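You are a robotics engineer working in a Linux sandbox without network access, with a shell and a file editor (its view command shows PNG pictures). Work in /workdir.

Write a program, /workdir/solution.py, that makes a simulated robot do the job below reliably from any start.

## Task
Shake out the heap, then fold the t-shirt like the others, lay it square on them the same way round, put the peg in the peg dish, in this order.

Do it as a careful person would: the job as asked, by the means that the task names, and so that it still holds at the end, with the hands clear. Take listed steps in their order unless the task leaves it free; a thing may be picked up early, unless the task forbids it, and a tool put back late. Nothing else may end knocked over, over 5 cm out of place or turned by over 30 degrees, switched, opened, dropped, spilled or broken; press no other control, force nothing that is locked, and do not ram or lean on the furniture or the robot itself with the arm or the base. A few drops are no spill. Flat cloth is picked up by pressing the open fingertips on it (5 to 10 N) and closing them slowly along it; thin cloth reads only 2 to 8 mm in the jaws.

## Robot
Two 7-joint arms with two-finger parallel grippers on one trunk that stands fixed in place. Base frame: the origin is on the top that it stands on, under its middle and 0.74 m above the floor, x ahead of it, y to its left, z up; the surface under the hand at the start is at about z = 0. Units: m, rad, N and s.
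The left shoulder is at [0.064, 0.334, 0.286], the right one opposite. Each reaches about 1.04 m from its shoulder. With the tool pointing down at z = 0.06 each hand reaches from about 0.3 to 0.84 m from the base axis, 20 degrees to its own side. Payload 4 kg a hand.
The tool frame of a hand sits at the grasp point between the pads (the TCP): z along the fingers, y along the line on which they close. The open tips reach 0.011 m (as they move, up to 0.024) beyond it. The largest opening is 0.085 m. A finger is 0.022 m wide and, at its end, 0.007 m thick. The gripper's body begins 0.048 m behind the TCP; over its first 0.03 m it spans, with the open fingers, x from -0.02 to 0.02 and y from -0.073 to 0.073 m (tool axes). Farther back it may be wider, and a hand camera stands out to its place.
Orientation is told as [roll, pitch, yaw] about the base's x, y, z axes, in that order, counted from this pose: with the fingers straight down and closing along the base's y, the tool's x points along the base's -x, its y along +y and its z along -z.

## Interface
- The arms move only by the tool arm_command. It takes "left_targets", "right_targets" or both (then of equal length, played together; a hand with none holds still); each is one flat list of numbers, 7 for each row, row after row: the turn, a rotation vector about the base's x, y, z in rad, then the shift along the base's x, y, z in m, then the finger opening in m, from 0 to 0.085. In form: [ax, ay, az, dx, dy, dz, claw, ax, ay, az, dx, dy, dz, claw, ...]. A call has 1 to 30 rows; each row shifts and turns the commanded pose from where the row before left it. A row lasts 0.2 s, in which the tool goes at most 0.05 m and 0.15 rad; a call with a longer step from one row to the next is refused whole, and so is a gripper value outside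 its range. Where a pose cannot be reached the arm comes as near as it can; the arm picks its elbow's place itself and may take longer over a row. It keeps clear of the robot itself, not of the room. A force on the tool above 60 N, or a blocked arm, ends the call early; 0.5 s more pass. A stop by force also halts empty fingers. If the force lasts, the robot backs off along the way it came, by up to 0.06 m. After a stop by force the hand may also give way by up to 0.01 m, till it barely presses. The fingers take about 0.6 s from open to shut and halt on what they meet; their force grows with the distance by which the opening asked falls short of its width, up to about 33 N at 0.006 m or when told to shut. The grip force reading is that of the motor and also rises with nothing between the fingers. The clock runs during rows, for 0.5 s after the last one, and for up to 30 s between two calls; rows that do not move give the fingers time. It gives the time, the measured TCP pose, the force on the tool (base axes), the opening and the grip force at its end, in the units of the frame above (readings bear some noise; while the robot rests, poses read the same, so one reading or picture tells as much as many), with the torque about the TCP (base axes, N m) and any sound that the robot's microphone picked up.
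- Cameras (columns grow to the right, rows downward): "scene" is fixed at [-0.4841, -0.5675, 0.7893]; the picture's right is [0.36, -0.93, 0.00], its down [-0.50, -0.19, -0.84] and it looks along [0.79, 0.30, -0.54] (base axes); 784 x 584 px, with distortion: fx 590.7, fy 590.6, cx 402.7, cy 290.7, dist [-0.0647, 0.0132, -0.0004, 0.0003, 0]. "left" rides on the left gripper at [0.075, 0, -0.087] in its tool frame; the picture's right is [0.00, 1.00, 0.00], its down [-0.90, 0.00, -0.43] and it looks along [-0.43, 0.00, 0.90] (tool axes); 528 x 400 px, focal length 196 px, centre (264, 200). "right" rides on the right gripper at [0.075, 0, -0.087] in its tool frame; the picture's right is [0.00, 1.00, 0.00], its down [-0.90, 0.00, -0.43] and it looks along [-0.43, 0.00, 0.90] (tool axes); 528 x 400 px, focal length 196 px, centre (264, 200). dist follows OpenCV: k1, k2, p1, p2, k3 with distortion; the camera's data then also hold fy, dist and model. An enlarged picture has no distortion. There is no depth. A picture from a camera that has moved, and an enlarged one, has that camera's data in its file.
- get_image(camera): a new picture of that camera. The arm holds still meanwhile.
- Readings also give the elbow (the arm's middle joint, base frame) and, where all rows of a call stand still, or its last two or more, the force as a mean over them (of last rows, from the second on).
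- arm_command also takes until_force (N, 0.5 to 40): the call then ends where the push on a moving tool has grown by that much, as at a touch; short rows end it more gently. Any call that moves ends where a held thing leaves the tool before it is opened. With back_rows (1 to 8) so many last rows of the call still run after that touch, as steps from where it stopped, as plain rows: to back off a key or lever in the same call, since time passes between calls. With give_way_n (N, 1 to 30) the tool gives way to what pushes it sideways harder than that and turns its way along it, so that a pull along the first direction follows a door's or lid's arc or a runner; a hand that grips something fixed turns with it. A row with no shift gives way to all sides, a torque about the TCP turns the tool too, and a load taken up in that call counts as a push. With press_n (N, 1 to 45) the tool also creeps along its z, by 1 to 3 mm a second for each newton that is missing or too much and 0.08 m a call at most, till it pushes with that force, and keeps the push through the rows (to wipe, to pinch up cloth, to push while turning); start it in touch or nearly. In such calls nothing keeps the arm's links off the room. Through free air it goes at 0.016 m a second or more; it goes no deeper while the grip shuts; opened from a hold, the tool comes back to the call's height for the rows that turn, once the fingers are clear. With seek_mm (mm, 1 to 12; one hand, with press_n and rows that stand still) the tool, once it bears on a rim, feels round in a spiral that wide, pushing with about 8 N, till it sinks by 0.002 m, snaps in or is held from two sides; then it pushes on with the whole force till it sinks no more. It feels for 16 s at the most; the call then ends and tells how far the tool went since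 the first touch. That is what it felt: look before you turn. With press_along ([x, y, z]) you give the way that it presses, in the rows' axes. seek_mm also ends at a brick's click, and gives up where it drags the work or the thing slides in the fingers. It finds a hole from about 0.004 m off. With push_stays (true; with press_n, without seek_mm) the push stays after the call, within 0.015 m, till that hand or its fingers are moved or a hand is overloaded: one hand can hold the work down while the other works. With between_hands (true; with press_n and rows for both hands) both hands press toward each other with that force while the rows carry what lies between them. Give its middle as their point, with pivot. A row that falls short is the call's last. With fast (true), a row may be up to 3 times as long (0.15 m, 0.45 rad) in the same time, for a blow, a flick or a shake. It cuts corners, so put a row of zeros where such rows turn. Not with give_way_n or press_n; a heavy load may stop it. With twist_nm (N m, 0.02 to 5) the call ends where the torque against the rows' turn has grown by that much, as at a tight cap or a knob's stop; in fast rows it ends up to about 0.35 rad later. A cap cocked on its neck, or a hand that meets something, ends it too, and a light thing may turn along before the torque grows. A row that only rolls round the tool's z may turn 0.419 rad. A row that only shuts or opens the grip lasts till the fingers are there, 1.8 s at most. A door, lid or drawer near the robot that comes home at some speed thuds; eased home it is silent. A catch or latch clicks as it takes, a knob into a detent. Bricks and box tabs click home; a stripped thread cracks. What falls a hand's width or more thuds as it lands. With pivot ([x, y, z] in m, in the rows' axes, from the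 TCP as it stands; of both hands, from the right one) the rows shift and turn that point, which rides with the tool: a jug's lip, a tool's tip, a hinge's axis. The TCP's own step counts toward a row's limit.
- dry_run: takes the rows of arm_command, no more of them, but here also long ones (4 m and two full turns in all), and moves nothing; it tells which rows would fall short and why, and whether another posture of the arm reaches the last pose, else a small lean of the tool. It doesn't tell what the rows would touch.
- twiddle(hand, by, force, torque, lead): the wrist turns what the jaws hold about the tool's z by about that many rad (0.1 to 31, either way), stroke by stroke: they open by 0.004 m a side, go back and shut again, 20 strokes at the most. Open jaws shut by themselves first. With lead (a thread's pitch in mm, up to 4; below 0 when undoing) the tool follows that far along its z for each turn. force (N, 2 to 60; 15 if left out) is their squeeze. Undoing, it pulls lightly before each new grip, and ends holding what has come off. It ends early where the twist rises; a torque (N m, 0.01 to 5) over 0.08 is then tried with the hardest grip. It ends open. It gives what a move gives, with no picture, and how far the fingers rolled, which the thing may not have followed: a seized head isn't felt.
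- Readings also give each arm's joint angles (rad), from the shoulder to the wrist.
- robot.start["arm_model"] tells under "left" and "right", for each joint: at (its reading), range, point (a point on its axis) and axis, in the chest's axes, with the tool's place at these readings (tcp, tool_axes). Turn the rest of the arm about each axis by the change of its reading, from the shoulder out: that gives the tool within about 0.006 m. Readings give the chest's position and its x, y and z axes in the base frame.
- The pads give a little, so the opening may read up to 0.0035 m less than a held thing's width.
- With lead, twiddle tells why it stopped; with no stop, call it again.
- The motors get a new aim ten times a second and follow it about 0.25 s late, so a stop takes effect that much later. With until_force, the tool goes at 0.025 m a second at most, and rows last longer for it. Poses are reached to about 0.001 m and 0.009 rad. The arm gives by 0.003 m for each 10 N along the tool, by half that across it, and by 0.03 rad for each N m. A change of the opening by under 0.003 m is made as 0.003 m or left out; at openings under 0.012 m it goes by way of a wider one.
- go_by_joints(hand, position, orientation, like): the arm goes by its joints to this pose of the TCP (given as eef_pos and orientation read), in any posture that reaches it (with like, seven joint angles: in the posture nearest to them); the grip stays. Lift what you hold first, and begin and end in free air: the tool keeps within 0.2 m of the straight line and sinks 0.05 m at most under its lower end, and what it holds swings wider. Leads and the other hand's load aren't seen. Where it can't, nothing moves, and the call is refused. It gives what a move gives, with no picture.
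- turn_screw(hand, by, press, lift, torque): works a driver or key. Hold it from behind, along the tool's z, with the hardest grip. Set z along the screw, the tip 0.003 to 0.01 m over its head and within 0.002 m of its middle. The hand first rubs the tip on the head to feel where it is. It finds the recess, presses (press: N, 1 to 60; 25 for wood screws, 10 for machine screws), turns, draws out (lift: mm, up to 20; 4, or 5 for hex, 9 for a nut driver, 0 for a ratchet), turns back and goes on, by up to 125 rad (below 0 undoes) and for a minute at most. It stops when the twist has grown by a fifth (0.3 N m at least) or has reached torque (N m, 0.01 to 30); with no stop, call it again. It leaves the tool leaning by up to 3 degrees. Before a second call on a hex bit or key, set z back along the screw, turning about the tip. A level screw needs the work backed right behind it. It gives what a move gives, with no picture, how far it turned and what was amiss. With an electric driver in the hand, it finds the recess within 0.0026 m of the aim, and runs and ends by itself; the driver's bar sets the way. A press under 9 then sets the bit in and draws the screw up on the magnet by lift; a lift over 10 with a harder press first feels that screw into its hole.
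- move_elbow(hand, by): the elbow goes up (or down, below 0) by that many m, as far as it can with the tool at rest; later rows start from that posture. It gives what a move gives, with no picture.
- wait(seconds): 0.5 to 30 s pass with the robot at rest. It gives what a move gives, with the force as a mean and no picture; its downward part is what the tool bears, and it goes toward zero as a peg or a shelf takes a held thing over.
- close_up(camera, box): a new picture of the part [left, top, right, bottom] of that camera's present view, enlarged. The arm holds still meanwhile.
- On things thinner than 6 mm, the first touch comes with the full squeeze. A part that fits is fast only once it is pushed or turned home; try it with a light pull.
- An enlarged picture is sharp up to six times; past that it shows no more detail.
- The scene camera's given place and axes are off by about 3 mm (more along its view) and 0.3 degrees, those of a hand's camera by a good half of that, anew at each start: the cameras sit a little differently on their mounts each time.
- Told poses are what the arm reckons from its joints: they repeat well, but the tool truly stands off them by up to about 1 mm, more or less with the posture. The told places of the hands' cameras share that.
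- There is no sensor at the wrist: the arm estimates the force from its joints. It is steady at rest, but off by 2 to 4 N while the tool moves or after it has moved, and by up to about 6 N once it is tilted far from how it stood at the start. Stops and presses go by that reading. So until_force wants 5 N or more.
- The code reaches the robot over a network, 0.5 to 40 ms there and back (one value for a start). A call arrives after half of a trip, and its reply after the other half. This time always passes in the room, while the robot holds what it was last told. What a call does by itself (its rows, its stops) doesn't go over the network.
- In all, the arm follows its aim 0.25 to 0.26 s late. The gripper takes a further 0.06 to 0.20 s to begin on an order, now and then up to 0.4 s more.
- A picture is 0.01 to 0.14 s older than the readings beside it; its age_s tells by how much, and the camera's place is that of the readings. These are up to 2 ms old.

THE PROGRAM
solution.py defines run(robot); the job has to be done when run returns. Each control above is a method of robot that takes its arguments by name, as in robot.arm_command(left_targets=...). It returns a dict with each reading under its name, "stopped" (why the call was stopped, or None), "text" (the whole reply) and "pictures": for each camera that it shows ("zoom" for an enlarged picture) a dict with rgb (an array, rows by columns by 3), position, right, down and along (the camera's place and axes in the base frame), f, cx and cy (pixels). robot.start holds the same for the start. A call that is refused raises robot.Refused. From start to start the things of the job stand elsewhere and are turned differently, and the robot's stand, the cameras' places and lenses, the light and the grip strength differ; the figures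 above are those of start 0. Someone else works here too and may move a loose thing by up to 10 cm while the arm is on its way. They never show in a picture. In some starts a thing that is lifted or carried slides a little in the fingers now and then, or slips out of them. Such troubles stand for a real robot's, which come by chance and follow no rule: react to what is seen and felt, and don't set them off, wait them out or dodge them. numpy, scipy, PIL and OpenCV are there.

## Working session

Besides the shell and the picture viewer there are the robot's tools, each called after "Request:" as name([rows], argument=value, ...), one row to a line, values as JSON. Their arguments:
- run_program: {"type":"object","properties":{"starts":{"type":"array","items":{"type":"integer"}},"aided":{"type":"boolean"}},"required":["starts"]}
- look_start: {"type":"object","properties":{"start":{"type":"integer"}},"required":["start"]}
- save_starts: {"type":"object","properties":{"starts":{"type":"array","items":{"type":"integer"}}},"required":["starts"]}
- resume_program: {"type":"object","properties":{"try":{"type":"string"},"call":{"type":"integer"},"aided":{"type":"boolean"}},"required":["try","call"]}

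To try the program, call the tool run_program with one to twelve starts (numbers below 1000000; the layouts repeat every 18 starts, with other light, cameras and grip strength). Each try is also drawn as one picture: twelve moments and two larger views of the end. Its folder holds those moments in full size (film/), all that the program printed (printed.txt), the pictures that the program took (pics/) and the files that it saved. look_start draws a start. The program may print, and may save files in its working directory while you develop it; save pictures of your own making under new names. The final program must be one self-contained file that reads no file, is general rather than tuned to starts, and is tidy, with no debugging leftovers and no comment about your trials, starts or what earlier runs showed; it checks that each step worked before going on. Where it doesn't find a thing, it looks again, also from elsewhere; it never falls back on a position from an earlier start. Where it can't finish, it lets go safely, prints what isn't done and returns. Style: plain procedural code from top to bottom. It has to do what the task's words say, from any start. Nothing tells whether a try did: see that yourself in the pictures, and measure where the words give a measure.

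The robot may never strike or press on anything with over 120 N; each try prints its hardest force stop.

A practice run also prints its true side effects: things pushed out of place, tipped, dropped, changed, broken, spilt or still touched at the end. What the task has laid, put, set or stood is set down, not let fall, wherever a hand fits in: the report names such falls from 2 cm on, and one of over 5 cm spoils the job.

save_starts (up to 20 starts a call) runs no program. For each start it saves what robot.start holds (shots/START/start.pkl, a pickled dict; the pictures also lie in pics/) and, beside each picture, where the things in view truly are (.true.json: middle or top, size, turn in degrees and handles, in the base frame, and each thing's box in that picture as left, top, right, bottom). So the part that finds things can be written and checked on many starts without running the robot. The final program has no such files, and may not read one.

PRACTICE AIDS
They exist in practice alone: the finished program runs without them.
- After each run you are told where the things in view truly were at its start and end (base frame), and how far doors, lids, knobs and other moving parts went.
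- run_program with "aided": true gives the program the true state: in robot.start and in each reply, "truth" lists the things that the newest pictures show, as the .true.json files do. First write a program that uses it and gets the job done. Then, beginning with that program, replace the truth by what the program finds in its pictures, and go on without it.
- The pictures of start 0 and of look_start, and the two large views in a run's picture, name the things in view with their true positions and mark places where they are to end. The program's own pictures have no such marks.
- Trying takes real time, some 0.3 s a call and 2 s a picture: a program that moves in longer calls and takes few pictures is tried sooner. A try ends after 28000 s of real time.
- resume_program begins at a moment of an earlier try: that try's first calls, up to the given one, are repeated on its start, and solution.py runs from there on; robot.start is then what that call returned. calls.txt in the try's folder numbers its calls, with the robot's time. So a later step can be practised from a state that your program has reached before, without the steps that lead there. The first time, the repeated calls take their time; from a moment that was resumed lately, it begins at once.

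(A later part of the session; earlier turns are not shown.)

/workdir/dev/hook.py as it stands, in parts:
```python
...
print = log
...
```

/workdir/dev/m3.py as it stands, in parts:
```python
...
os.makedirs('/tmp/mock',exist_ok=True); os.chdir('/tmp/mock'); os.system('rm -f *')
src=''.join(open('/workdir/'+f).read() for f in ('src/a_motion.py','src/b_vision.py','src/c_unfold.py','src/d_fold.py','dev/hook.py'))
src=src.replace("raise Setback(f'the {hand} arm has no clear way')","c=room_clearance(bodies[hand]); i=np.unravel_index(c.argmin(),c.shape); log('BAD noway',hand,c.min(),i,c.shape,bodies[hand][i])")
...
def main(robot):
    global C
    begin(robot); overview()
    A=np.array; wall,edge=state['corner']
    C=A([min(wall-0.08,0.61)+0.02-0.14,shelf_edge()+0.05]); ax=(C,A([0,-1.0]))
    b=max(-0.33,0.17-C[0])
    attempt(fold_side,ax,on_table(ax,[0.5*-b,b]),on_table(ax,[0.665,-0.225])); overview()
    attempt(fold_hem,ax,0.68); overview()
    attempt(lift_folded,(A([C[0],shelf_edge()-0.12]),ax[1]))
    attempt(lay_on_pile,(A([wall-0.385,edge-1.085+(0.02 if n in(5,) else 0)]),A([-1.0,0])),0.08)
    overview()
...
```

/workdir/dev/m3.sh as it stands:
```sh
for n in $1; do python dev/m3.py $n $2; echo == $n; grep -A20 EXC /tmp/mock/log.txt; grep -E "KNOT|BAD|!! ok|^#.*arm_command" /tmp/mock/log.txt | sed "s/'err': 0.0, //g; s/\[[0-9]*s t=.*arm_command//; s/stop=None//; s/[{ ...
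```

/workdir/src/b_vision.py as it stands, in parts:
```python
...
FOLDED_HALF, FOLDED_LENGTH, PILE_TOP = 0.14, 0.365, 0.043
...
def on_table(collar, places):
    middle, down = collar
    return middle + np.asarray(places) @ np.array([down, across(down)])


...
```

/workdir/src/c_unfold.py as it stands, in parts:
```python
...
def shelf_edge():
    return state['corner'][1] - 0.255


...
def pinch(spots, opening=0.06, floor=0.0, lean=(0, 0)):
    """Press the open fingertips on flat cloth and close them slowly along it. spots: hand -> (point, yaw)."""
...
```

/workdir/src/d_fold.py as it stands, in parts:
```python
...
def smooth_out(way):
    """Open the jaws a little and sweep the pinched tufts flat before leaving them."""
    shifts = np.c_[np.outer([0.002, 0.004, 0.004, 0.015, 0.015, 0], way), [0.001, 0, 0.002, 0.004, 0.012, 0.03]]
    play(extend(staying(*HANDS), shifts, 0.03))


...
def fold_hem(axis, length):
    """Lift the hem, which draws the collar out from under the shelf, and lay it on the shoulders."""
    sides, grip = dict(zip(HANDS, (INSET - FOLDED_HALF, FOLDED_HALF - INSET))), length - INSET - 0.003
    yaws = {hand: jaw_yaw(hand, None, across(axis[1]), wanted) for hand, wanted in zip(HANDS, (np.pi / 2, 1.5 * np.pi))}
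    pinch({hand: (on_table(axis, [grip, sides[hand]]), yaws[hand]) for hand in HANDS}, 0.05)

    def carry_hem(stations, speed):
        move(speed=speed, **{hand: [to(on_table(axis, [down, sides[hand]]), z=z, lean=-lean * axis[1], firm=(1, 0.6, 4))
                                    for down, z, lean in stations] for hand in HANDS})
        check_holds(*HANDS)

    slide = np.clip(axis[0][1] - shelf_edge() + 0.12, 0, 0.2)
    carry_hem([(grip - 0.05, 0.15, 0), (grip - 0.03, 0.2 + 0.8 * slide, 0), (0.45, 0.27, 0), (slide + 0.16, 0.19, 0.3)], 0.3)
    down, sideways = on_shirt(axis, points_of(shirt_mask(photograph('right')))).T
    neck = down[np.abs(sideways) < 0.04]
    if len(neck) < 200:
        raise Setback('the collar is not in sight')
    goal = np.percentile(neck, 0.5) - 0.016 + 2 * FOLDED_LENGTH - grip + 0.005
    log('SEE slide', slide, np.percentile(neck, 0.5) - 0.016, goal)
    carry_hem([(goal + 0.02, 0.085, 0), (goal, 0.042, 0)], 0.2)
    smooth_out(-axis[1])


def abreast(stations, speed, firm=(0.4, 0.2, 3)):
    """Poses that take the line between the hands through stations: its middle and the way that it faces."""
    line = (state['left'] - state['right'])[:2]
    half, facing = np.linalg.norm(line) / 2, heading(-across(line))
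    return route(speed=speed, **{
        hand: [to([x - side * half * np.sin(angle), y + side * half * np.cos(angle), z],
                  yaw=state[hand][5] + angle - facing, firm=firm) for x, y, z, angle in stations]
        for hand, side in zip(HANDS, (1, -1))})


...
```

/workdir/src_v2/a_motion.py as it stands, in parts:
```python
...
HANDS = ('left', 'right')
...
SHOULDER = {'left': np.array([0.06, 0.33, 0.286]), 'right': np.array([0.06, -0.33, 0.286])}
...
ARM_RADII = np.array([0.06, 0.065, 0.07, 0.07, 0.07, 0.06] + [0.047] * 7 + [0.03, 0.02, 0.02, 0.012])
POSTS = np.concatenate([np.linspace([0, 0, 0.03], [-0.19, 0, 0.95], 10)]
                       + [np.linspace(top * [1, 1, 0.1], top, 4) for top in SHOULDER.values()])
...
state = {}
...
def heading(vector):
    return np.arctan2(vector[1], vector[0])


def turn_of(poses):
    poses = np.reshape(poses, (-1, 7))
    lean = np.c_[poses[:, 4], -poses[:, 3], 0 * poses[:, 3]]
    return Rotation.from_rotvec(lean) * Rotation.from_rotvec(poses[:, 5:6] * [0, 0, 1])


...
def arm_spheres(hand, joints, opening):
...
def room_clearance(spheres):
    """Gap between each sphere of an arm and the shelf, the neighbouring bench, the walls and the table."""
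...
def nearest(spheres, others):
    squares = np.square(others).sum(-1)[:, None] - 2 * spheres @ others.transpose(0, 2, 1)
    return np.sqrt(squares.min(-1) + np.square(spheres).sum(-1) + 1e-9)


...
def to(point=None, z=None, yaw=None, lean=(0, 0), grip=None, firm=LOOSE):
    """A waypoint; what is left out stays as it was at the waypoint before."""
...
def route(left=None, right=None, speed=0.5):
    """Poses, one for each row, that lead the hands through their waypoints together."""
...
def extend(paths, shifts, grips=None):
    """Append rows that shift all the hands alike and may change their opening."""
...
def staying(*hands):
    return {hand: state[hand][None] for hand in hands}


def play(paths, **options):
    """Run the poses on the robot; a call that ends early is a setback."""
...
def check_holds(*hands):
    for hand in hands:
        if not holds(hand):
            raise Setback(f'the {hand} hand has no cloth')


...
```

```bash
cd /workdir && python - <<'E'
import re
s=open('src/d_fold.py').read()
i=s.index('def abreast')
s=s[:i]+'''def abreast(stations, speed, leans, firm=(1, 1, 2)):
    """Poses that take the line between the hands through stations: its middle and the way that it faces."""
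    half = np.linalg.norm((state['left'] - state['right'])[:2]) / 2
    return route(speed=speed, **{
        hand: [to([x - side * half * np.sin(angle), y + side * half * np.cos(angle), z],
                  yaw=angle + CARRY_YAW[hand], lean=lean, firm=firm) for x, y, z, angle in stations]
        for hand, side, lean in zip(HANDS, (1, -1), leans)})


CARRY_YAW = {'left': np.pi / 2 + 0.35, 'right': 1.5 * np.pi - 0.2}
GRIP_DOWN = 0.06


def lift_folded(axis):
    """Take the folded shirt, which lies face down, by its shoulders and hem, and turn it to face the robot."""
    pinch({hand: (on_table(axis, [GRIP_DOWN, side * (FOLDED_HALF - 0.025)]), heading(axis[1]) + CARRY_YAW[hand])
           for hand, side in zip(HANDS, (1, -1))}, 0.07, lean=(0.4, 0))
    x, y = on_table(axis, [GRIP_DOWN, 0])
    stations = [(x - 0.01, y - 0.05, 0.16, -1.4), (x - 0.03, y - 0.1, 0.3, -1.0), (0.38, y - 0.15, 0.4, -0.4)]
    play(abreast(stations, 0.3, [(0.1, -0.3), (0.6, 0)]))
    check_holds(*HANDS)


def lay_on_pile(pile, goal):
    """Swing the hanging shirt back over the pile, let it down there and draw it forward to its place."""
    facing = heading(-pile[1])
    rear = (pile[0][0] - REAR) / -pile[1][0]

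    def stations(places):
        return [(*on_table(pile, [down, 0]), z, facing) for down, z in places]

    leans = [(-0.4, -0.95), (0.1, -0.1)]
    play(abreast([(0.33, pile[0][1] + 0.12, 0.4, 0)] + stations([(rear - 0.16, 0.4), (rear, 0.4)]), 0.3, leans))
    check_holds(*HANDS)
    ahead = [0.08, 0.08, 0, -0.08, -0.08, 0, 0.03, 0.06, 0.05]
    drop = [0, 0, 0, 0, 0, 0.06, 0.12, 0.06, 0.03]
    paths = extend(staying(*HANDS), np.c_[np.outer(ahead, -pile[1]), -np.array(drop)])
    play(paths)
    play(abreast(stations([(goal, PILE_TOP + 0.036)]), 0.15, [(0, -0.6), (0, 0.2)]))
    smooth_out(-pile[1])


REAR = 0.09
'''
s=s.replace("slide = np.clip(axis[0][1] - shelf_edge() + 0.12, 0, 0.2)","slide = np.clip(axis[0][1] - shelf_edge() + 0.16, 0, 0.24)")
open('src/d_fold.py','w').write(s)
s=open('dev/m3.py').read()
s=s.replace("shelf_edge()-0.12]),ax[1]","shelf_edge()-0.18]),ax[1]")
open('dev/m3.py','w').write(s)
E
bash dev/m3.sh "12 14 0 2 6" "lift_folded|lay_on_pile" "lift_folded|lay_on_pile|KNOT|BAD" 2>&1 | cut -c1-190
```

```text
== 12
KNOT r [ 0.33 -0.06 0.15 0.56 0.13 3.08] [ 1.12 0.23 -0.01 2.43 1.32 0.38 -2.38]
KNOT r [ 0.33 -0.06 0.06 0.45 -0.01 2.94] [ 1.14 0.56 0.04 2.34 1.46 0.39 -2.71]
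KNOT r [ 0.33 -0.06 0.04 0.4 -0.01 2.94] [ 1.1 0.62 0.05 2.33 1.57 0.32 -2.8 ]
KNOT l [ 0.56 -0.06 0.15 0.07 -0.57 1.7 ] [ 0.78 0.79 0.64 1.53 -1.21 1.03 1.8 ]
KNOT l [ 0.56 -0.06 0.06 0.06 -0.11 0.37] [ 0.93 0.98 0.62 1.27 -0.7 0.99 2.59]
KNOT l [ 0.56 -0.06 0.04 0.02 -0.13 0.36] [ 0.88 1.02 0.58 1.25 -0.73 0.99 2.63]
#19 attempt>lift_folded>pinch rows=13 !! ok dt=4.2 arm=0.126 left room 0.021, j6 0.995, lim 0.357, right room 0.077, j6 0.298, lim 0.096
#20 attempt>lift_folded>pinch rows=9 !! ok dt=2.3 arm=0.157 left room 0.021, j6 0.995, lim 0.41, right room 0.077, j6 0.296, lim 0.096
KNOT r [ 0.32 -0.13 0.16 0.54 -0.13 3.12] [ 1.12 0.24 -0.04 2.38 0.98 0.69 -2.02]
KNOT r [ 0.32 -0.23 0.3 0.61 -0.18 3.51] [ 1.07 -0.25 -0.01 2.3 0.72 1.07 -1.06]
KNOT r [ 0.34 -0.32 0.4 0.69 -0.34 4.08] [ 1.14 -0.45 0.12 2.15 0.83 1.42 -0.22]
KNOT l [ 0.55 -0.09 0.16 0.09 -0.23 0.53] [ 1. 0.85 0.72 1.22 -0.76 1.12 2.4 ]
KNOT l [ 0.51 -0.1 0.3 0.13 -0.28 0.93] [ 1.13 0.67 0.88 1.15 -0.73 1.31 1.91]
KNOT l [ 0.42 -0.11 0.4 0.08 -0.37 1.49] [ 1.32 0.52 1.04 1.14 -0.75 1.49 1.24]
#21 attempt>lift_folded rows=9 !! ok dt=2.7 arm=0.184 left room 0.028, j6 1.018, lim 0.438, right room 0.102, j6 0.314, lim 0.152
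KNOT r [ 0.33 -0.65 0.4 0.07 -0.31 4.49] [ 1.42 -0.76 1.1 1.56 1.03 1.88 1.25]
KNOT r [ 0.25 -0.77 0.4 0.2 -0.23 4.5 ] [ 1.19 -0.97 0.99 1.4 1.16 1.9 1.63]
KNOT r [ 0.09 -0.77 0.4 0.38 -0.26 4.49] [ 0.77 -1.17 0.71 1.51 1.12 1.92 1.83]
KNOT l [ 0.33 -0.42 0.4 -0.32 -0.93 1.91] [ 1.21 0.83 0.71 0.85 -1.45 1.28 0.66]
KNOT l [ 0.25 -0.54 0.4 -0.32 -1.03 1.92] [ 1.33 0.99 0.7 0.57 -1.49 1.06 0.45]
KNOT l [ 0.09 -0.54 0.4 -0.45 -0.93 1.91] [ 1.56 0.93 0.72 0.68 -1.44 1.05 0.31]
#22 attempt>lay_on_pile rows=12 !! ok dt=3.0 arm=0.175 left room 0.099, j6 1.066, lim 0.563, right room 0.131, j6 1.417, lim 0.098
#23 attempt>lay_on_pile rows=10 !! BAD dt=3.0 arm=0.142 left err 0.011, room 0.065, j6 1.066, lim 0.54, right room 0.136, j6 1.635, lim 0.098
KNOT r [ 0.18 -0.77 0.08 0.07 0.19 4.5 ] [ 1.12 -1.6 1.25 1.63 1.37 1.89 1.69]
KNOT l [ 0.18 -0.54 0.08 -0.37 -0.67 1.9 ] [ 1.48 1.54 1.61 0.49 -2.3 1.28 0.34]
#24 attempt>lay_on_pile rows=3 !! ok dt=1.1 arm=0.173 left room 0.128, j6 1.279, lim 0.564, right room 0.058, j6 1.657, lim 0.154
#25 attempt>lay_on_pile>smooth_out rows=7 !! ok dt=1.9 arm=0.173 left room 0.117, j6 1.253, lim 0.659, right room 0.057, j6 1.879, lim 0.125
#26 overview rows=8 !! BAD dt=3.0 arm=0.145 left err 0.007, room 0.105, j6 1.225, lim -0.002, right room 0.059, j6 1.589, lim 0.129 !! ok swing 1.19 e=0.000 
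== 14
KNOT r [ 0.37 -0.07 0.15 0.4 0.29 3.07] [ 0.86 0.22 0.17 2.39 0.04 0.04 -0.82]
KNOT r [ 0.37 -0.07 0.06 0.31 0.01 2.94] [ 1.18 0.58 0.43 2.22 -0.04 0.17 -1. ]
KNOT r [ 0.37 -0.07 0.04 0.35 -0. 2.94] [ 1.22 0.67 0.45 2.25 -0.06 0.05 -1.03]
KNOT l [ 0.6 -0.07 0.15 0.05 -0.56 1.65] [ 0.73 0.88 0.64 1.33 -1.18 1.12 1.75]
KNOT l [ 0.6 -0.07 0.06 0.05 -0.14 0.37] [ 0.84 1.07 0.63 1.06 -0.74 1.1 2.58]
KNOT l [ 0.6 -0.07 0.04 0.01 -0.16 0.36] [ 0.81 1.11 0.6 1.04 -0.76 1.1 2.61]
#19 attempt>lift_folded>pinch rows=13 !! BAD dt=3.8 arm=0.129 left room 0.021, j6 1.098, lim 0.439, right room 0.08, j6 0.003, lim 0.151
#20 attempt>lift_folded>pinch rows=9 !! BAD dt=2.3 arm=0.163 left room 0.022, j6 1.099, lim 0.439, right room 0.08, j6 0.003, lim 0.269
KNOT r [ 0.36 -0.14 0.16 0.6 -0.21 3.12] [ 1.96 0.57 1.21 2.34 0.17 0.33 -1.06]
KNOT r [ 0.36 -0.23 0.3 0.55 -0.38 3.49] [ 2.65 0.23 1.92 2.16 0.53 0.97 -0.67]
KNOT r [ 0.34 -0.33 0.4 0.4 -0.64 4.06] [2.9 0.27 2.33 1.96 0.57 1.39 0.25]
KNOT l [ 0.59 -0.1 0.16 0.06 -0.25 0.53] [ 0.89 0.94 0.69 1.01 -0.79 1.23 2.38]
KNOT l [ 0.55 -0.11 0.3 0.04 -0.38 0.95] [ 0.9 0.76 0.76 0.95 -0.85 1.44 1.91]
KNOT l [ 0.42 -0.12 0.4 -0.07 -0.45 1.51] [ 1.13 0.54 0.88 1.07 -0.85 1.59 1.22]
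#21 attempt>lift_folded rows=9 !! BAD dt=2.7 arm=0.184 left room 0.029, j6 1.122, lim 0.465, right room 0.106, j6 0.06, lim 0.108
KNOT r [ 0.33 -0.66 0.4 -0.75 -0.64 4.41] [ 2.65 -0.5 2.94 1.34 0.91 1.87 1.57]
KNOT r [ 0.25 -0.78 0.4 -0.14 -0.06 4.52] [ 1.93 -0.49 2.88 0.93 0.28 1.75 2.41]
KNOT r [ 0.09 -0.78 0.4 0.06 -0.29 4.54] [ 1.44 -0.17 2.93 1.41 0. 1.28 2.9 ]
KNOT l [ 0.33 -0.43 0.4 -0.36 -0.95 1.91] [ 1.17 0.85 0.62 0.81 -1.44 1.26 0.65]
KNOT l [ 0.25 -0.55 0.4 -0.4 -1.09 1.92] [ 1.27 1.02 0.58 0.55 -1.53 1.04 0.51]
KNOT l [ 0.09 -0.55 0.4 -0.96 -1.03 1.92] [ 1.31 1.11 0.35 0.55 -1.73 1.19 0.47]
#22 attempt>lay_on_pile rows=12 !! ok dt=3.1 arm=0.154 left room 0.128, j6 1.048, lim 0.474, right room 0.105, j6 1.261, lim 0.052
#23 attempt>lay_on_pile rows=10 !! BAD dt=4.0 arm=0.154 left err 0.034, room 0.084, j6 1.196, lim -0.004, right room 0.133, j6 0.431, lim -0.004
KNOT r [ 0.22 -0.78 0.08 0.1 0.01 4.51] [ 1.65 -0.68 2.92 1.72 0.06 0.74 2.64]
KNOT l [ 0.22 -0.54 0.08 -0.25 -0.69 1.9 ] [ 1.41 1.6 2.03 0.41 -2.58 1.26 0.26]
#24 attempt>lay_on_pile rows=3 !! ok dt=1.2 arm=0.183 left room 0.131, j6 1.29, lim 0.039, right room 0.101, j6 0.461, lim 0.024
#25 attempt>lay_on_pile>smooth_out rows=7 !! ok dt=1.9 arm=0.183 left room 0.127, j6 1.228, lim 0.482, right room 0.099, j6 0.725, lim 0.138
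#26 overview rows=8 !! BAD dt=3.6 arm=0.157 left err 0.006, room 0.13, j6 1.182, lim -0.002, right room 0.098, j6 0.903, lim 0.126
== 0
KNOT r [ 0.38 -0.07 0.15 0.36 0.32 3.06] [ 0.8 0.23 0.14 2.36 -0.24 0.08 -0.54]
KNOT r [ 0.38 -0.07 0.06 0.3 0.01 2.94] [ 1.2 0.59 0.48 2.2 -0.28 0.19 -0.76]
KNOT r [ 0.38 -0.07 0.04 0.32 0.01 2.94] [ 1.19 0.66 0.44 2.22 -0.3 0.09 -0.77]
KNOT l [ 0.6 -0.07 0.15 -0.05 -0.52 1.66] [ 0.53 0.89 0.28 1.15 -0.83 1.12 1.49]
KNOT l [ 0.6 -0.07 0.06 0.03 -0.1 0.38] [ 0.7 1.05 0.27 0.98 -0.34 1.07 2.33]
KNOT l [ 0.6 -0.07 0.04 -0.04 -0.12 0.37] [ 0.66 1.11 0.23 0.9 -0.36 1.13 2.37]
#18 attempt>lift_folded>pinch rows=13 !! BAD dt=3.8 arm=0.130 left room 0.018, j6 1.072, lim 0.551, right room 0.081, j6 0.046, lim 0.182
#19 attempt>lift_folded>pinch rows=9 !! BAD dt=2.3 arm=0.217 left room 0.019, j6 1.114, lim 0.676, right room 0.081, j6 0.046, lim 0.298
KNOT r [ 0.37 -0.14 0.16 0.54 -0.18 3.12] [ 1.92 0.56 1.24 2.3 -0.04 0.37 -0.79]
KNOT r [ 0.36 -0.23 0.3 0.47 -0.3 3.5 ] [ 2.6 0.27 2.02 2.11 0.33 0.94 -0.4 ]
KNOT r [ 0.34 -0.32 0.4 0.36 -0.44 4.06] [2.89 0.33 2.54 1.91 0.36 1.32 0.51]
KNOT l [ 0.59 -0.1 0.16 0.11 -0.17 0.53] [ 0.78 0.89 0.33 0.98 -0.37 1.13 2.15]
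KNOT l [ 0.56 -0.11 0.3 0.04 -0.37 0.95] [ 0.74 0.7 0.34 0.95 -0.54 1.32 1.78]
KNOT l [ 0.42 -0.11 0.4 -0.07 -0.45 1.51] [ 0.91 0.45 0.43 1.1 -0.61 1.45 1.12]
#20 attempt>lift_folded rows=9 !! ok dt=2.7 arm=0.220 left room 0.026, j6 1.112, lim 0.599, right room 0.106, j6 0.105, lim 0.111
KNOT r [ 0.33 -0.65 0.4 -0.83 -0.73 4.34] [ 2.71 -0.53 2.98 1.4 0.98 1.89 1.45]
KNOT r [ 0.25 -0.77 0.4 -0.17 -0.05 4.54] [ 1.94 -0.5 2.89 0.92 0.29 1.77 2.43]
KNOT r [ 0.09 -0.77 0.4 0.06 -0.25 4.54] [ 1.45 -0.19 2.94 1.38 -0. 1.32 2.9 ]
KNOT l [ 0.33 -0.42 0.4 -0.43 -1.06 1.93] [ 0.98 0.81 0.15 0.92 -1.28 1.08 0.77]
KNOT l [ 0.25 -0.54 0.4 -0.43 -1.1 1.92] [ 1.17 1. 0.19 0.55 -1.23 0.95 0.52]
KNOT l [ 0.09 -0.54 0.4 -1. -1.02 1.93] [ 1.21 1.13 -0.03 0.51 -1.42 1.12 0.44]
#21 attempt>lay_on_pile rows=13 !! ok dt=3.2 arm=0.153 left room 0.134, j6 0.968, lim 0.609, right room 0.107, j6 1.307, lim 0.052
#22 attempt>lay_on_pile rows=10 !! BAD dt=4.1 arm=0.153 left err 0.035, room 0.123, j6 1.13, lim -0.004, right room 0.13, j6 0.478, lim -0.004
KNOT r [ 0.27 -0.78 0.08 0.19 0.09 4.52] [ 1.66 -0.74 2.87 1.62 -0.04 0.83 2.68]
KNOT l [ 0.27 -0.54 0.08 -0.16 -0.7 1.89] [ 1.38 1.6 2.05 0.42 -2.54 1.23 0.3 ]
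#23 attempt>lay_on_pile rows=3 !! ok dt=1.2 arm=0.201 left room 0.133, j6 1.26, lim 0.044, right room 0.073, j6 0.515, lim 0.03
#24 attempt>lay_on_pile>smooth_out rows=7 !! ok dt=1.9 arm=0.201 left room 0.13, j6 1.187, lim 0.515, right room 0.071, j6 0.82, lim 0.186
#25 overview rows=8 !! BAD dt=3.6 arm=0.156 left err 0.005, room 0.164, j6 1.156, lim -0.002, right room 0.073, j6 0.968, lim 0.126
== 2
KNOT r [ 0.38 -0.01 0.15 0.76 0.18 3.11] [ 1.1 0.42 -0.14 2.35 1.86 0.64 -2.94]
KNOT r [ 0.38 -0.01 0.06 0.69 -0.05 2.94] [ 1.15 0.72 -0.1 2.17 1.54 0.73 -2.86]
KNOT r [ 0.38 -0.01 0.04 0.64 -0.05 2.94] [ 1.12 0.77 -0.1 2.16 1.59 0.68 -2.9 ]
KNOT l [ 0.6 -0.01 0.15 -0.14 -0.56 1.58] [ 0.43 0.91 0.31 1.16 -0.88 1.26 1.68]
KNOT l [ 0.6 -0.01 0.06 -0.08 -0.16 0.37] [ 0.58 1.03 0.27 1.03 -0.45 1.15 2.53]
KNOT l [ 0.6 -0.01 0.04 -0.14 -0.18 0.36] [ 0.54 1.1 0.24 0.96 -0.47 1.19 2.55]
#18 attempt>lift_folded>pinch rows=13 !! ok dt=4.4 arm=0.130 left room 0.02, j6 1.158, lim 0.487, right room 0.069, j6 0.607, lim 0.087
#19 attempt>lift_folded>pinch rows=9 !! ok dt=2.3 arm=0.230 left room 0.029, j6 1.177, lim 0.487, right room 0.069, j6 0.694, lim 0.087
KNOT r [ 0.37 -0.08 0.16 0.62 -0.07 3.12] [ 0.99 0.35 -0.19 2.27 1.2 0.72 -2.2 ]
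KNOT r [ 0.36 -0.17 0.3 0.71 -0.1 3.51] [ 0.86 -0.12 -0.19 2.27 0.86 0.9 -1.21]
KNOT r [ 0.34 -0.27 0.4 0.75 -0.2 4.08] [ 0.96 -0.42 -0.06 2.15 0.76 1.25 -0.27]
KNOT l [ 0.59 -0.04 0.16 0.02 -0.23 0.53] [ 0.67 0.84 0.34 1.09 -0.49 1.15 2.34]
KNOT l [ 0.56 -0.05 0.3 0.12 -0.28 0.93] [ 0.8 0.62 0.47 1.11 -0.49 1.26 1.88]
KNOT l [ 0.42 -0.05 0.4 0.03 -0.37 1.49] [ 1.03 0.36 0.59 1.23 -0.51 1.42 1.19]
#20 attempt>lift_folded rows=9 !! ok dt=2.8 arm=0.221 left room 0.033, j6 1.146, lim 0.512, right room 0.094, j6 0.687, lim 0.183
KNOT r [ 0.33 -0.6 0.4 0.14 -0.26 4.5 ] [ 1.28 -0.65 1.05 1.65 0.85 1.71 1.22]
KNOT r [ 0.25 -0.72 0.4 0.18 -0.15 4.51] [ 1.13 -0.87 1.04 1.46 0.96 1.85 1.58]
KNOT r [ 0.09 -0.72 0.4 0.32 -0.16 4.49] [ 0.7 -1.07 0.75 1.55 0.93 1.92 1.78]
KNOT l [ 0.33 -0.36 0.4 -0.34 -0.91 1.92] [ 1.05 0.69 0.34 1.03 -1.18 1.17 0.73]
KNOT l [ 0.25 -0.48 0.4 -0.35 -1.01 1.92] [ 1.23 0.82 0.31 0.84 -1.23 0.97 0.6 ]
KNOT l [ 0.09 -0.48 0.4 -0.45 -0.94 1.92] [ 1.47 0.73 0.32 1. -1.19 0.87 0.47]
#21 attempt>lay_on_pile rows=12 !! ok dt=3.0 arm=0.147 left room 0.183, j6 0.879, lim 0.633, right room 0.124, j6 1.252, lim 0.094
#22 attempt>lay_on_pile rows=10 !! BAD dt=2.6 arm=0.117 left room 0.154, j6 0.711, lim 0.881, right room 0.126, j6 1.551, lim 0.094
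KNOT r [ 0.27 -0.72 0.08 0.07 0.22 4.51] [ 1.29 -1.52 1.37 1.69 1.26 1.73 1.47]
KNOT l [ 0.27 -0.48 0.08 -0.09 -0.79 1.91] [ 1.33 1.14 0.35 1.03 -1.35 0.59 0.97]
#23 attempt>lay_on_pile rows=3 !! ok dt=1.1 arm=0.224 left room 0.123, j6 0.594, lim 1.064, right room 0.048, j6 1.566, lim 0.317
#24 attempt>lay_on_pile>smooth_out rows=7 !! ok dt=1.9 arm=0.227 left room 0.12, j6 0.594, lim 1.05, right room 0.046, j6 1.721, lim 0.276
== 6
KNOT r [0.38 0.04 0.15 0.79 0.22 3.13] [ 1.56 0.5 0.38 2.25 1.75 0.43 -2.9 ]
KNOT r [ 0.38 0.04 0.06 0.7 -0.06 2.94] [ 1.48 0.78 0.28 2.02 1.2 0.52 -2.6 ]
KNOT r [ 0.38 0.04 0.04 0.6 -0.04 2.94] [ 1.39 0.8 0.24 2. 1.17 0.45 -2.53]
KNOT l [ 0.6 0.04 0.15 -0.21 -0.62 1.46] [ 0.3 0.93 0.28 1.16 -0.9 1.37 1.9 ]
KNOT l [ 0.6 0.04 0.06 -0.05 -0.16 0.36] [ 0.54 0.96 0.29 1.18 -0.48 1.05 2.66]
KNOT l [ 0.6 0.04 0.04 -0.16 -0.21 0.35] [ 0.46 1.06 0.25 1.07 -0.51 1.16 2.69]
#18 attempt>lift_folded>pinch rows=12 !! BAD dt=4.4 arm=0.109 left room 0.013, j6 1.049, lim 0.351, right room 0.073, j6 0.445, lim 0.115
#19 attempt>lift_folded>pinch rows=9 !! ok dt=2.3 arm=0.222 left room 0.03, j6 1.136, lim 0.351, right room 0.073, j6 0.445, lim 0.442
KNOT r [ 0.37 -0.03 0.16 0.6 -0.05 3.12] [ 1.22 0.39 0.06 2.14 1. 0.66 -2.01]
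KNOT r [ 0.36 -0.12 0.3 0.67 -0.05 3.51] [ 1.12 -0.05 0.01 2.17 0.82 0.92 -1.22]
KNOT r [ 0.34 -0.21 0.4 0.76 -0.09 4.08] [ 1.21 -0.38 0.03 2.12 0.79 1.26 -0.44]
KNOT l [ 0.59 0.01 0.16 0.02 -0.23 0.53] [ 0.61 0.79 0.34 1.21 -0.51 1.11 2.45]
KNOT l [ 0.56 0. 0.3 0.12 -0.28 0.93] [ 0.75 0.55 0.48 1.22 -0.5 1.24 1.98]
KNOT l [ 0.42 -0. 0.4 0.02 -0.38 1.49] [ 0.96 0.28 0.59 1.33 -0.5 1.41 1.29]
#20 attempt>lift_folded rows=9 !! ok dt=2.4 arm=0.221 left room 0.036, j6 1.11, lim 0.379, right room 0.098, j6 0.479, lim 0.35
KNOT r [ 0.33 -0.54 0.4 0.06 -0.35 4.49] [ 1.42 -0.58 1.02 1.71 0.84 1.81 1.02]
KNOT r [ 0.25 -0.66 0.4 0.22 -0.17 4.49] [ 1.13 -0.94 0.83 1.62 0.97 1.9 1.34]
KNOT r [ 0.09 -0.66 0.4 0.51 -0.31 4.48] [ 0.67 -1.27 0.39 1.83 0.96 1.93 1.51]
KNOT l [ 0.33 -0.31 0.4 -0.35 -0.91 1.92] [ 1.03 0.59 0.35 1.21 -1.2 1.19 0.84]
KNOT l [ 0.25 -0.43 0.4 -0.36 -0.99 1.92] [ 1.22 0.7 0.31 1.07 -1.26 0.97 0.72]
KNOT l [ 0.09 -0.43 0.4 -0.46 -0.93 1.92] [ 1.46 0.6 0.29 1.23 -1.23 0.84 0.6 ]
#21 attempt>lay_on_pile rows=12 !! ok dt=3.0 arm=0.135 left room 0.205, j6 0.848, lim 0.638, right room 0.119, j6 1.273, lim 0.085
#22 attempt>lay_on_pile rows=10 !! BAD dt=2.6 arm=0.095 left room 0.154, j6 0.734, lim 0.903, right room 0.082, j6 1.718, lim 0.04
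KNOT r [ 0.28 -0.66 0.08 0.2 0.19 4.51] [ 1.28 -1.76 1.07 1.94 1.38 1.89 1.25]
KNOT l [ 0.28 -0.43 0.08 -0.08 -0.77 1.91] [ 1.32 1.04 0.33 1.26 -1.48 0.57 1.19]
#23 attempt>lay_on_pile rows=3 !! ok dt=1.1 arm=0.207 left room 0.124, j6 0.574, lim 1.161, right room 0.038, j6 1.789, lim 0.093
#24 attempt>lay_on_pile>smooth_out rows=7 !! ok dt=1.9 arm=0.224 left room 0.121, j6 0.574, lim 1.151, right room 0.021, j6 1.87, lim 0.151
```

```bash
cd /workdir && cat > dev/m7.py <<'E'
import sys,os; sys.path.insert(0,'/workdir/dev'); from mock import *
exec(open('/workdir/src/a_motion.py').read())
np.set_printoptions(precision=2,suppress=True,linewidth=220)
from scipy.optimize import minimize
def body(h,p,lean,yaw,psi):
    T=turn_of(np.r_[p,lean,yaw,0]).as_matrix()[0]@kin.R0; q=kin.aik(h,np.array(p),T,psi); w=p-0.3095*T[:,2]
    return q,arm_spheres(h,q[None],np.array([0.07]))[0],np.linalg.norm(w-SHOULDER[h])
for wall,dy in ((0.64,0),(0.69,0),(0.74,0),(0.74,0.1)):
  state['corner']=np.array([wall,0.43+dy]); c=min(wall-0.08,0.61)+0.02-0.14; y=0.43+dy-0.255-0.24
  print('wall',wall,dy)
  for lr in (0,0.15,0.7):
    best=[]
    for pr in (-0.6,-0.3,0,0.3):
      for pl in (-0.8,-0.6,-0.4,-0.2,0):
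        for ll in (-0.2,0,0.2):
            ql,sl,dl=body('left',np.r_[c+0.118,y,0.025],(ll,-0.06),0.3,pl); qr,sr,dr=body('right',np.r_[c-0.118,y,0.025],(lr,-0.06),np.pi-(0.3 if lr<0.3 else 0),pr)
            g=(np.linalg.norm(sl[:,None]-sr,axis=-1)-ARM_RADII[:,None]-ARM_RADII); i=np.unravel_index(g.argmin(),g.shape)
            post=min((nearest(s[None],POSTS[None])[0]-ARM_RADII)[4:].min() for s in (sl,sr))-0.06
            m=np.array([g.min(),room_clearance(sl)[:-3].min(),post,0.1*(qr[5]-0.1),0.2*(3.05-abs(qr[6])),0.2*(2.55-qr[3]),0.2*(3.05-abs(ql[6]))])
            best.append((m.min()+0.1*m.clip(max=0.06).mean(),pr,pl,ll,m,i,ql,qr))
    b=max(best,key=lambda b:b[0]); print('  lr',lr,'pr,pl,ll',b[1:4],(b[4]*100).round(1),[int(k) for k in b[5]],b[6],b[7])
E
python dev/m7.py
```

```text
wall 0.64 0
  lr 0 pr,pl,ll (-0.6, -0.6, 0) [ 2.2  1.7 20.9  6.9 19.9  9.8  8.8] [6, 8] [ 0.93  1.12  0.68  1.12 -0.74  1.11  2.61] [ 0.25  0.84 -0.86  2.06  0.98  0.79 -2.05]
  lr 0.15 pr,pl,ll (-0.6, -0.4, 0.2) [ 2.5  3.6 20.   7.1 13.4  7.8 11.6] [13, 13] [ 0.96  0.99  0.48  1.35 -0.49  0.72  2.47] [ 0.32  0.82 -0.87  2.16  1.23  0.81 -2.38]
  lr 0.7 pr,pl,ll (0.3, -0.6, 0.2) [5.  4.9 2.3 3.2 0.8 3.4 8.3] [4, 7] [ 1.06  1.05  0.71  1.35 -0.75  0.8   2.64] [1.65 0.86 0.4  2.38 1.87 0.42 3.01]
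wall 0.69 0
  lr 0 pr,pl,ll (-0.6, -0.6, 0) [ 1.3  2.1 22.8  7.3 23.4 12.2  9.9] [6, 9] [ 0.82  1.2   0.65  0.88 -0.7   1.21  2.56] [ 0.2   0.87 -0.83  1.94  0.93  0.83 -1.88]
  lr 0.15 pr,pl,ll (-0.6, -0.4, 0.2) [ 2.5  4.9 22.8  7.2 17.1  9.9 11.8] [13, 13] [ 0.87  1.06  0.46  1.16 -0.45  0.81  2.46] [ 0.25  0.85 -0.85  2.05  1.19  0.82 -2.19]
  lr 0.7 pr,pl,ll (-0.6, -0.4, 0.2) [ 4.6  4.9 11.5 11.8  3.5  4.3 11.8] [5, 6] [ 0.87  1.06  0.46  1.16 -0.45  0.81  2.46] [ 0.66  0.98 -0.75  2.33  1.81  1.28 -2.88]
wall 0.74 0
  lr 0 pr,pl,ll (-0.6, -0.4, 0) [ 2.3  4.5 22.8  7.3 23.4 12.2 11.6] [13, 13] [ 0.76  1.16  0.44  0.88 -0.49  1.15  2.47] [ 0.2   0.87 -0.83  1.94  0.93  0.83 -1.88]
  lr 0.15 pr,pl,ll (-0.6, -0.4, 0) [ 4.   4.5 22.8  7.2 17.1  9.9 11.6] [13, 13] [ 0.76  1.16  0.44  0.88 -0.49  1.15  2.47] [ 0.25  0.85 -0.85  2.05  1.19  0.82 -2.19]
  lr 0.7 pr,pl,ll (-0.6, -0.2, 0.2) [ 7.3  6.2 11.5 11.8  3.5  4.3 15.1] [6, 5] [ 0.77  1.03  0.23  1.16 -0.18  0.77  2.29] [ 0.66  0.98 -0.75  2.33  1.81  1.28 -2.88]
wall 0.74 0.1
  lr 0 pr,pl,ll (-0.3, -0.4, 0) [ 2.3  7.1 22.8  6.8 29.2 17.4  7. ] [13, 13] [ 0.68  1.05  0.46  1.17 -0.54  1.02  2.7 ] [ 0.63  0.83 -0.41  1.68  0.48  0.78 -1.59]
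  lr 0.15 pr,pl,ll (-0.3, -0.2, 0) [ 4.   7.1 22.8  6.1 23.2 15.3  9.7] [13, 13] [ 0.58  1.01  0.24  1.17 -0.31  0.97  2.56] [ 0.69  0.8  -0.42  1.78  0.74  0.71 -1.89]
  lr 0.7 pr,pl,ll (-0.6, -0.2, 0.2) [ 8.6 10.2 11.6 11.6  8.  10.5 10.6] [5, 5] [ 0.66  0.92  0.25  1.42 -0.26  0.62  2.52] [ 0.79  1.   -0.73  2.03  1.66  1.26 -2.65]
```

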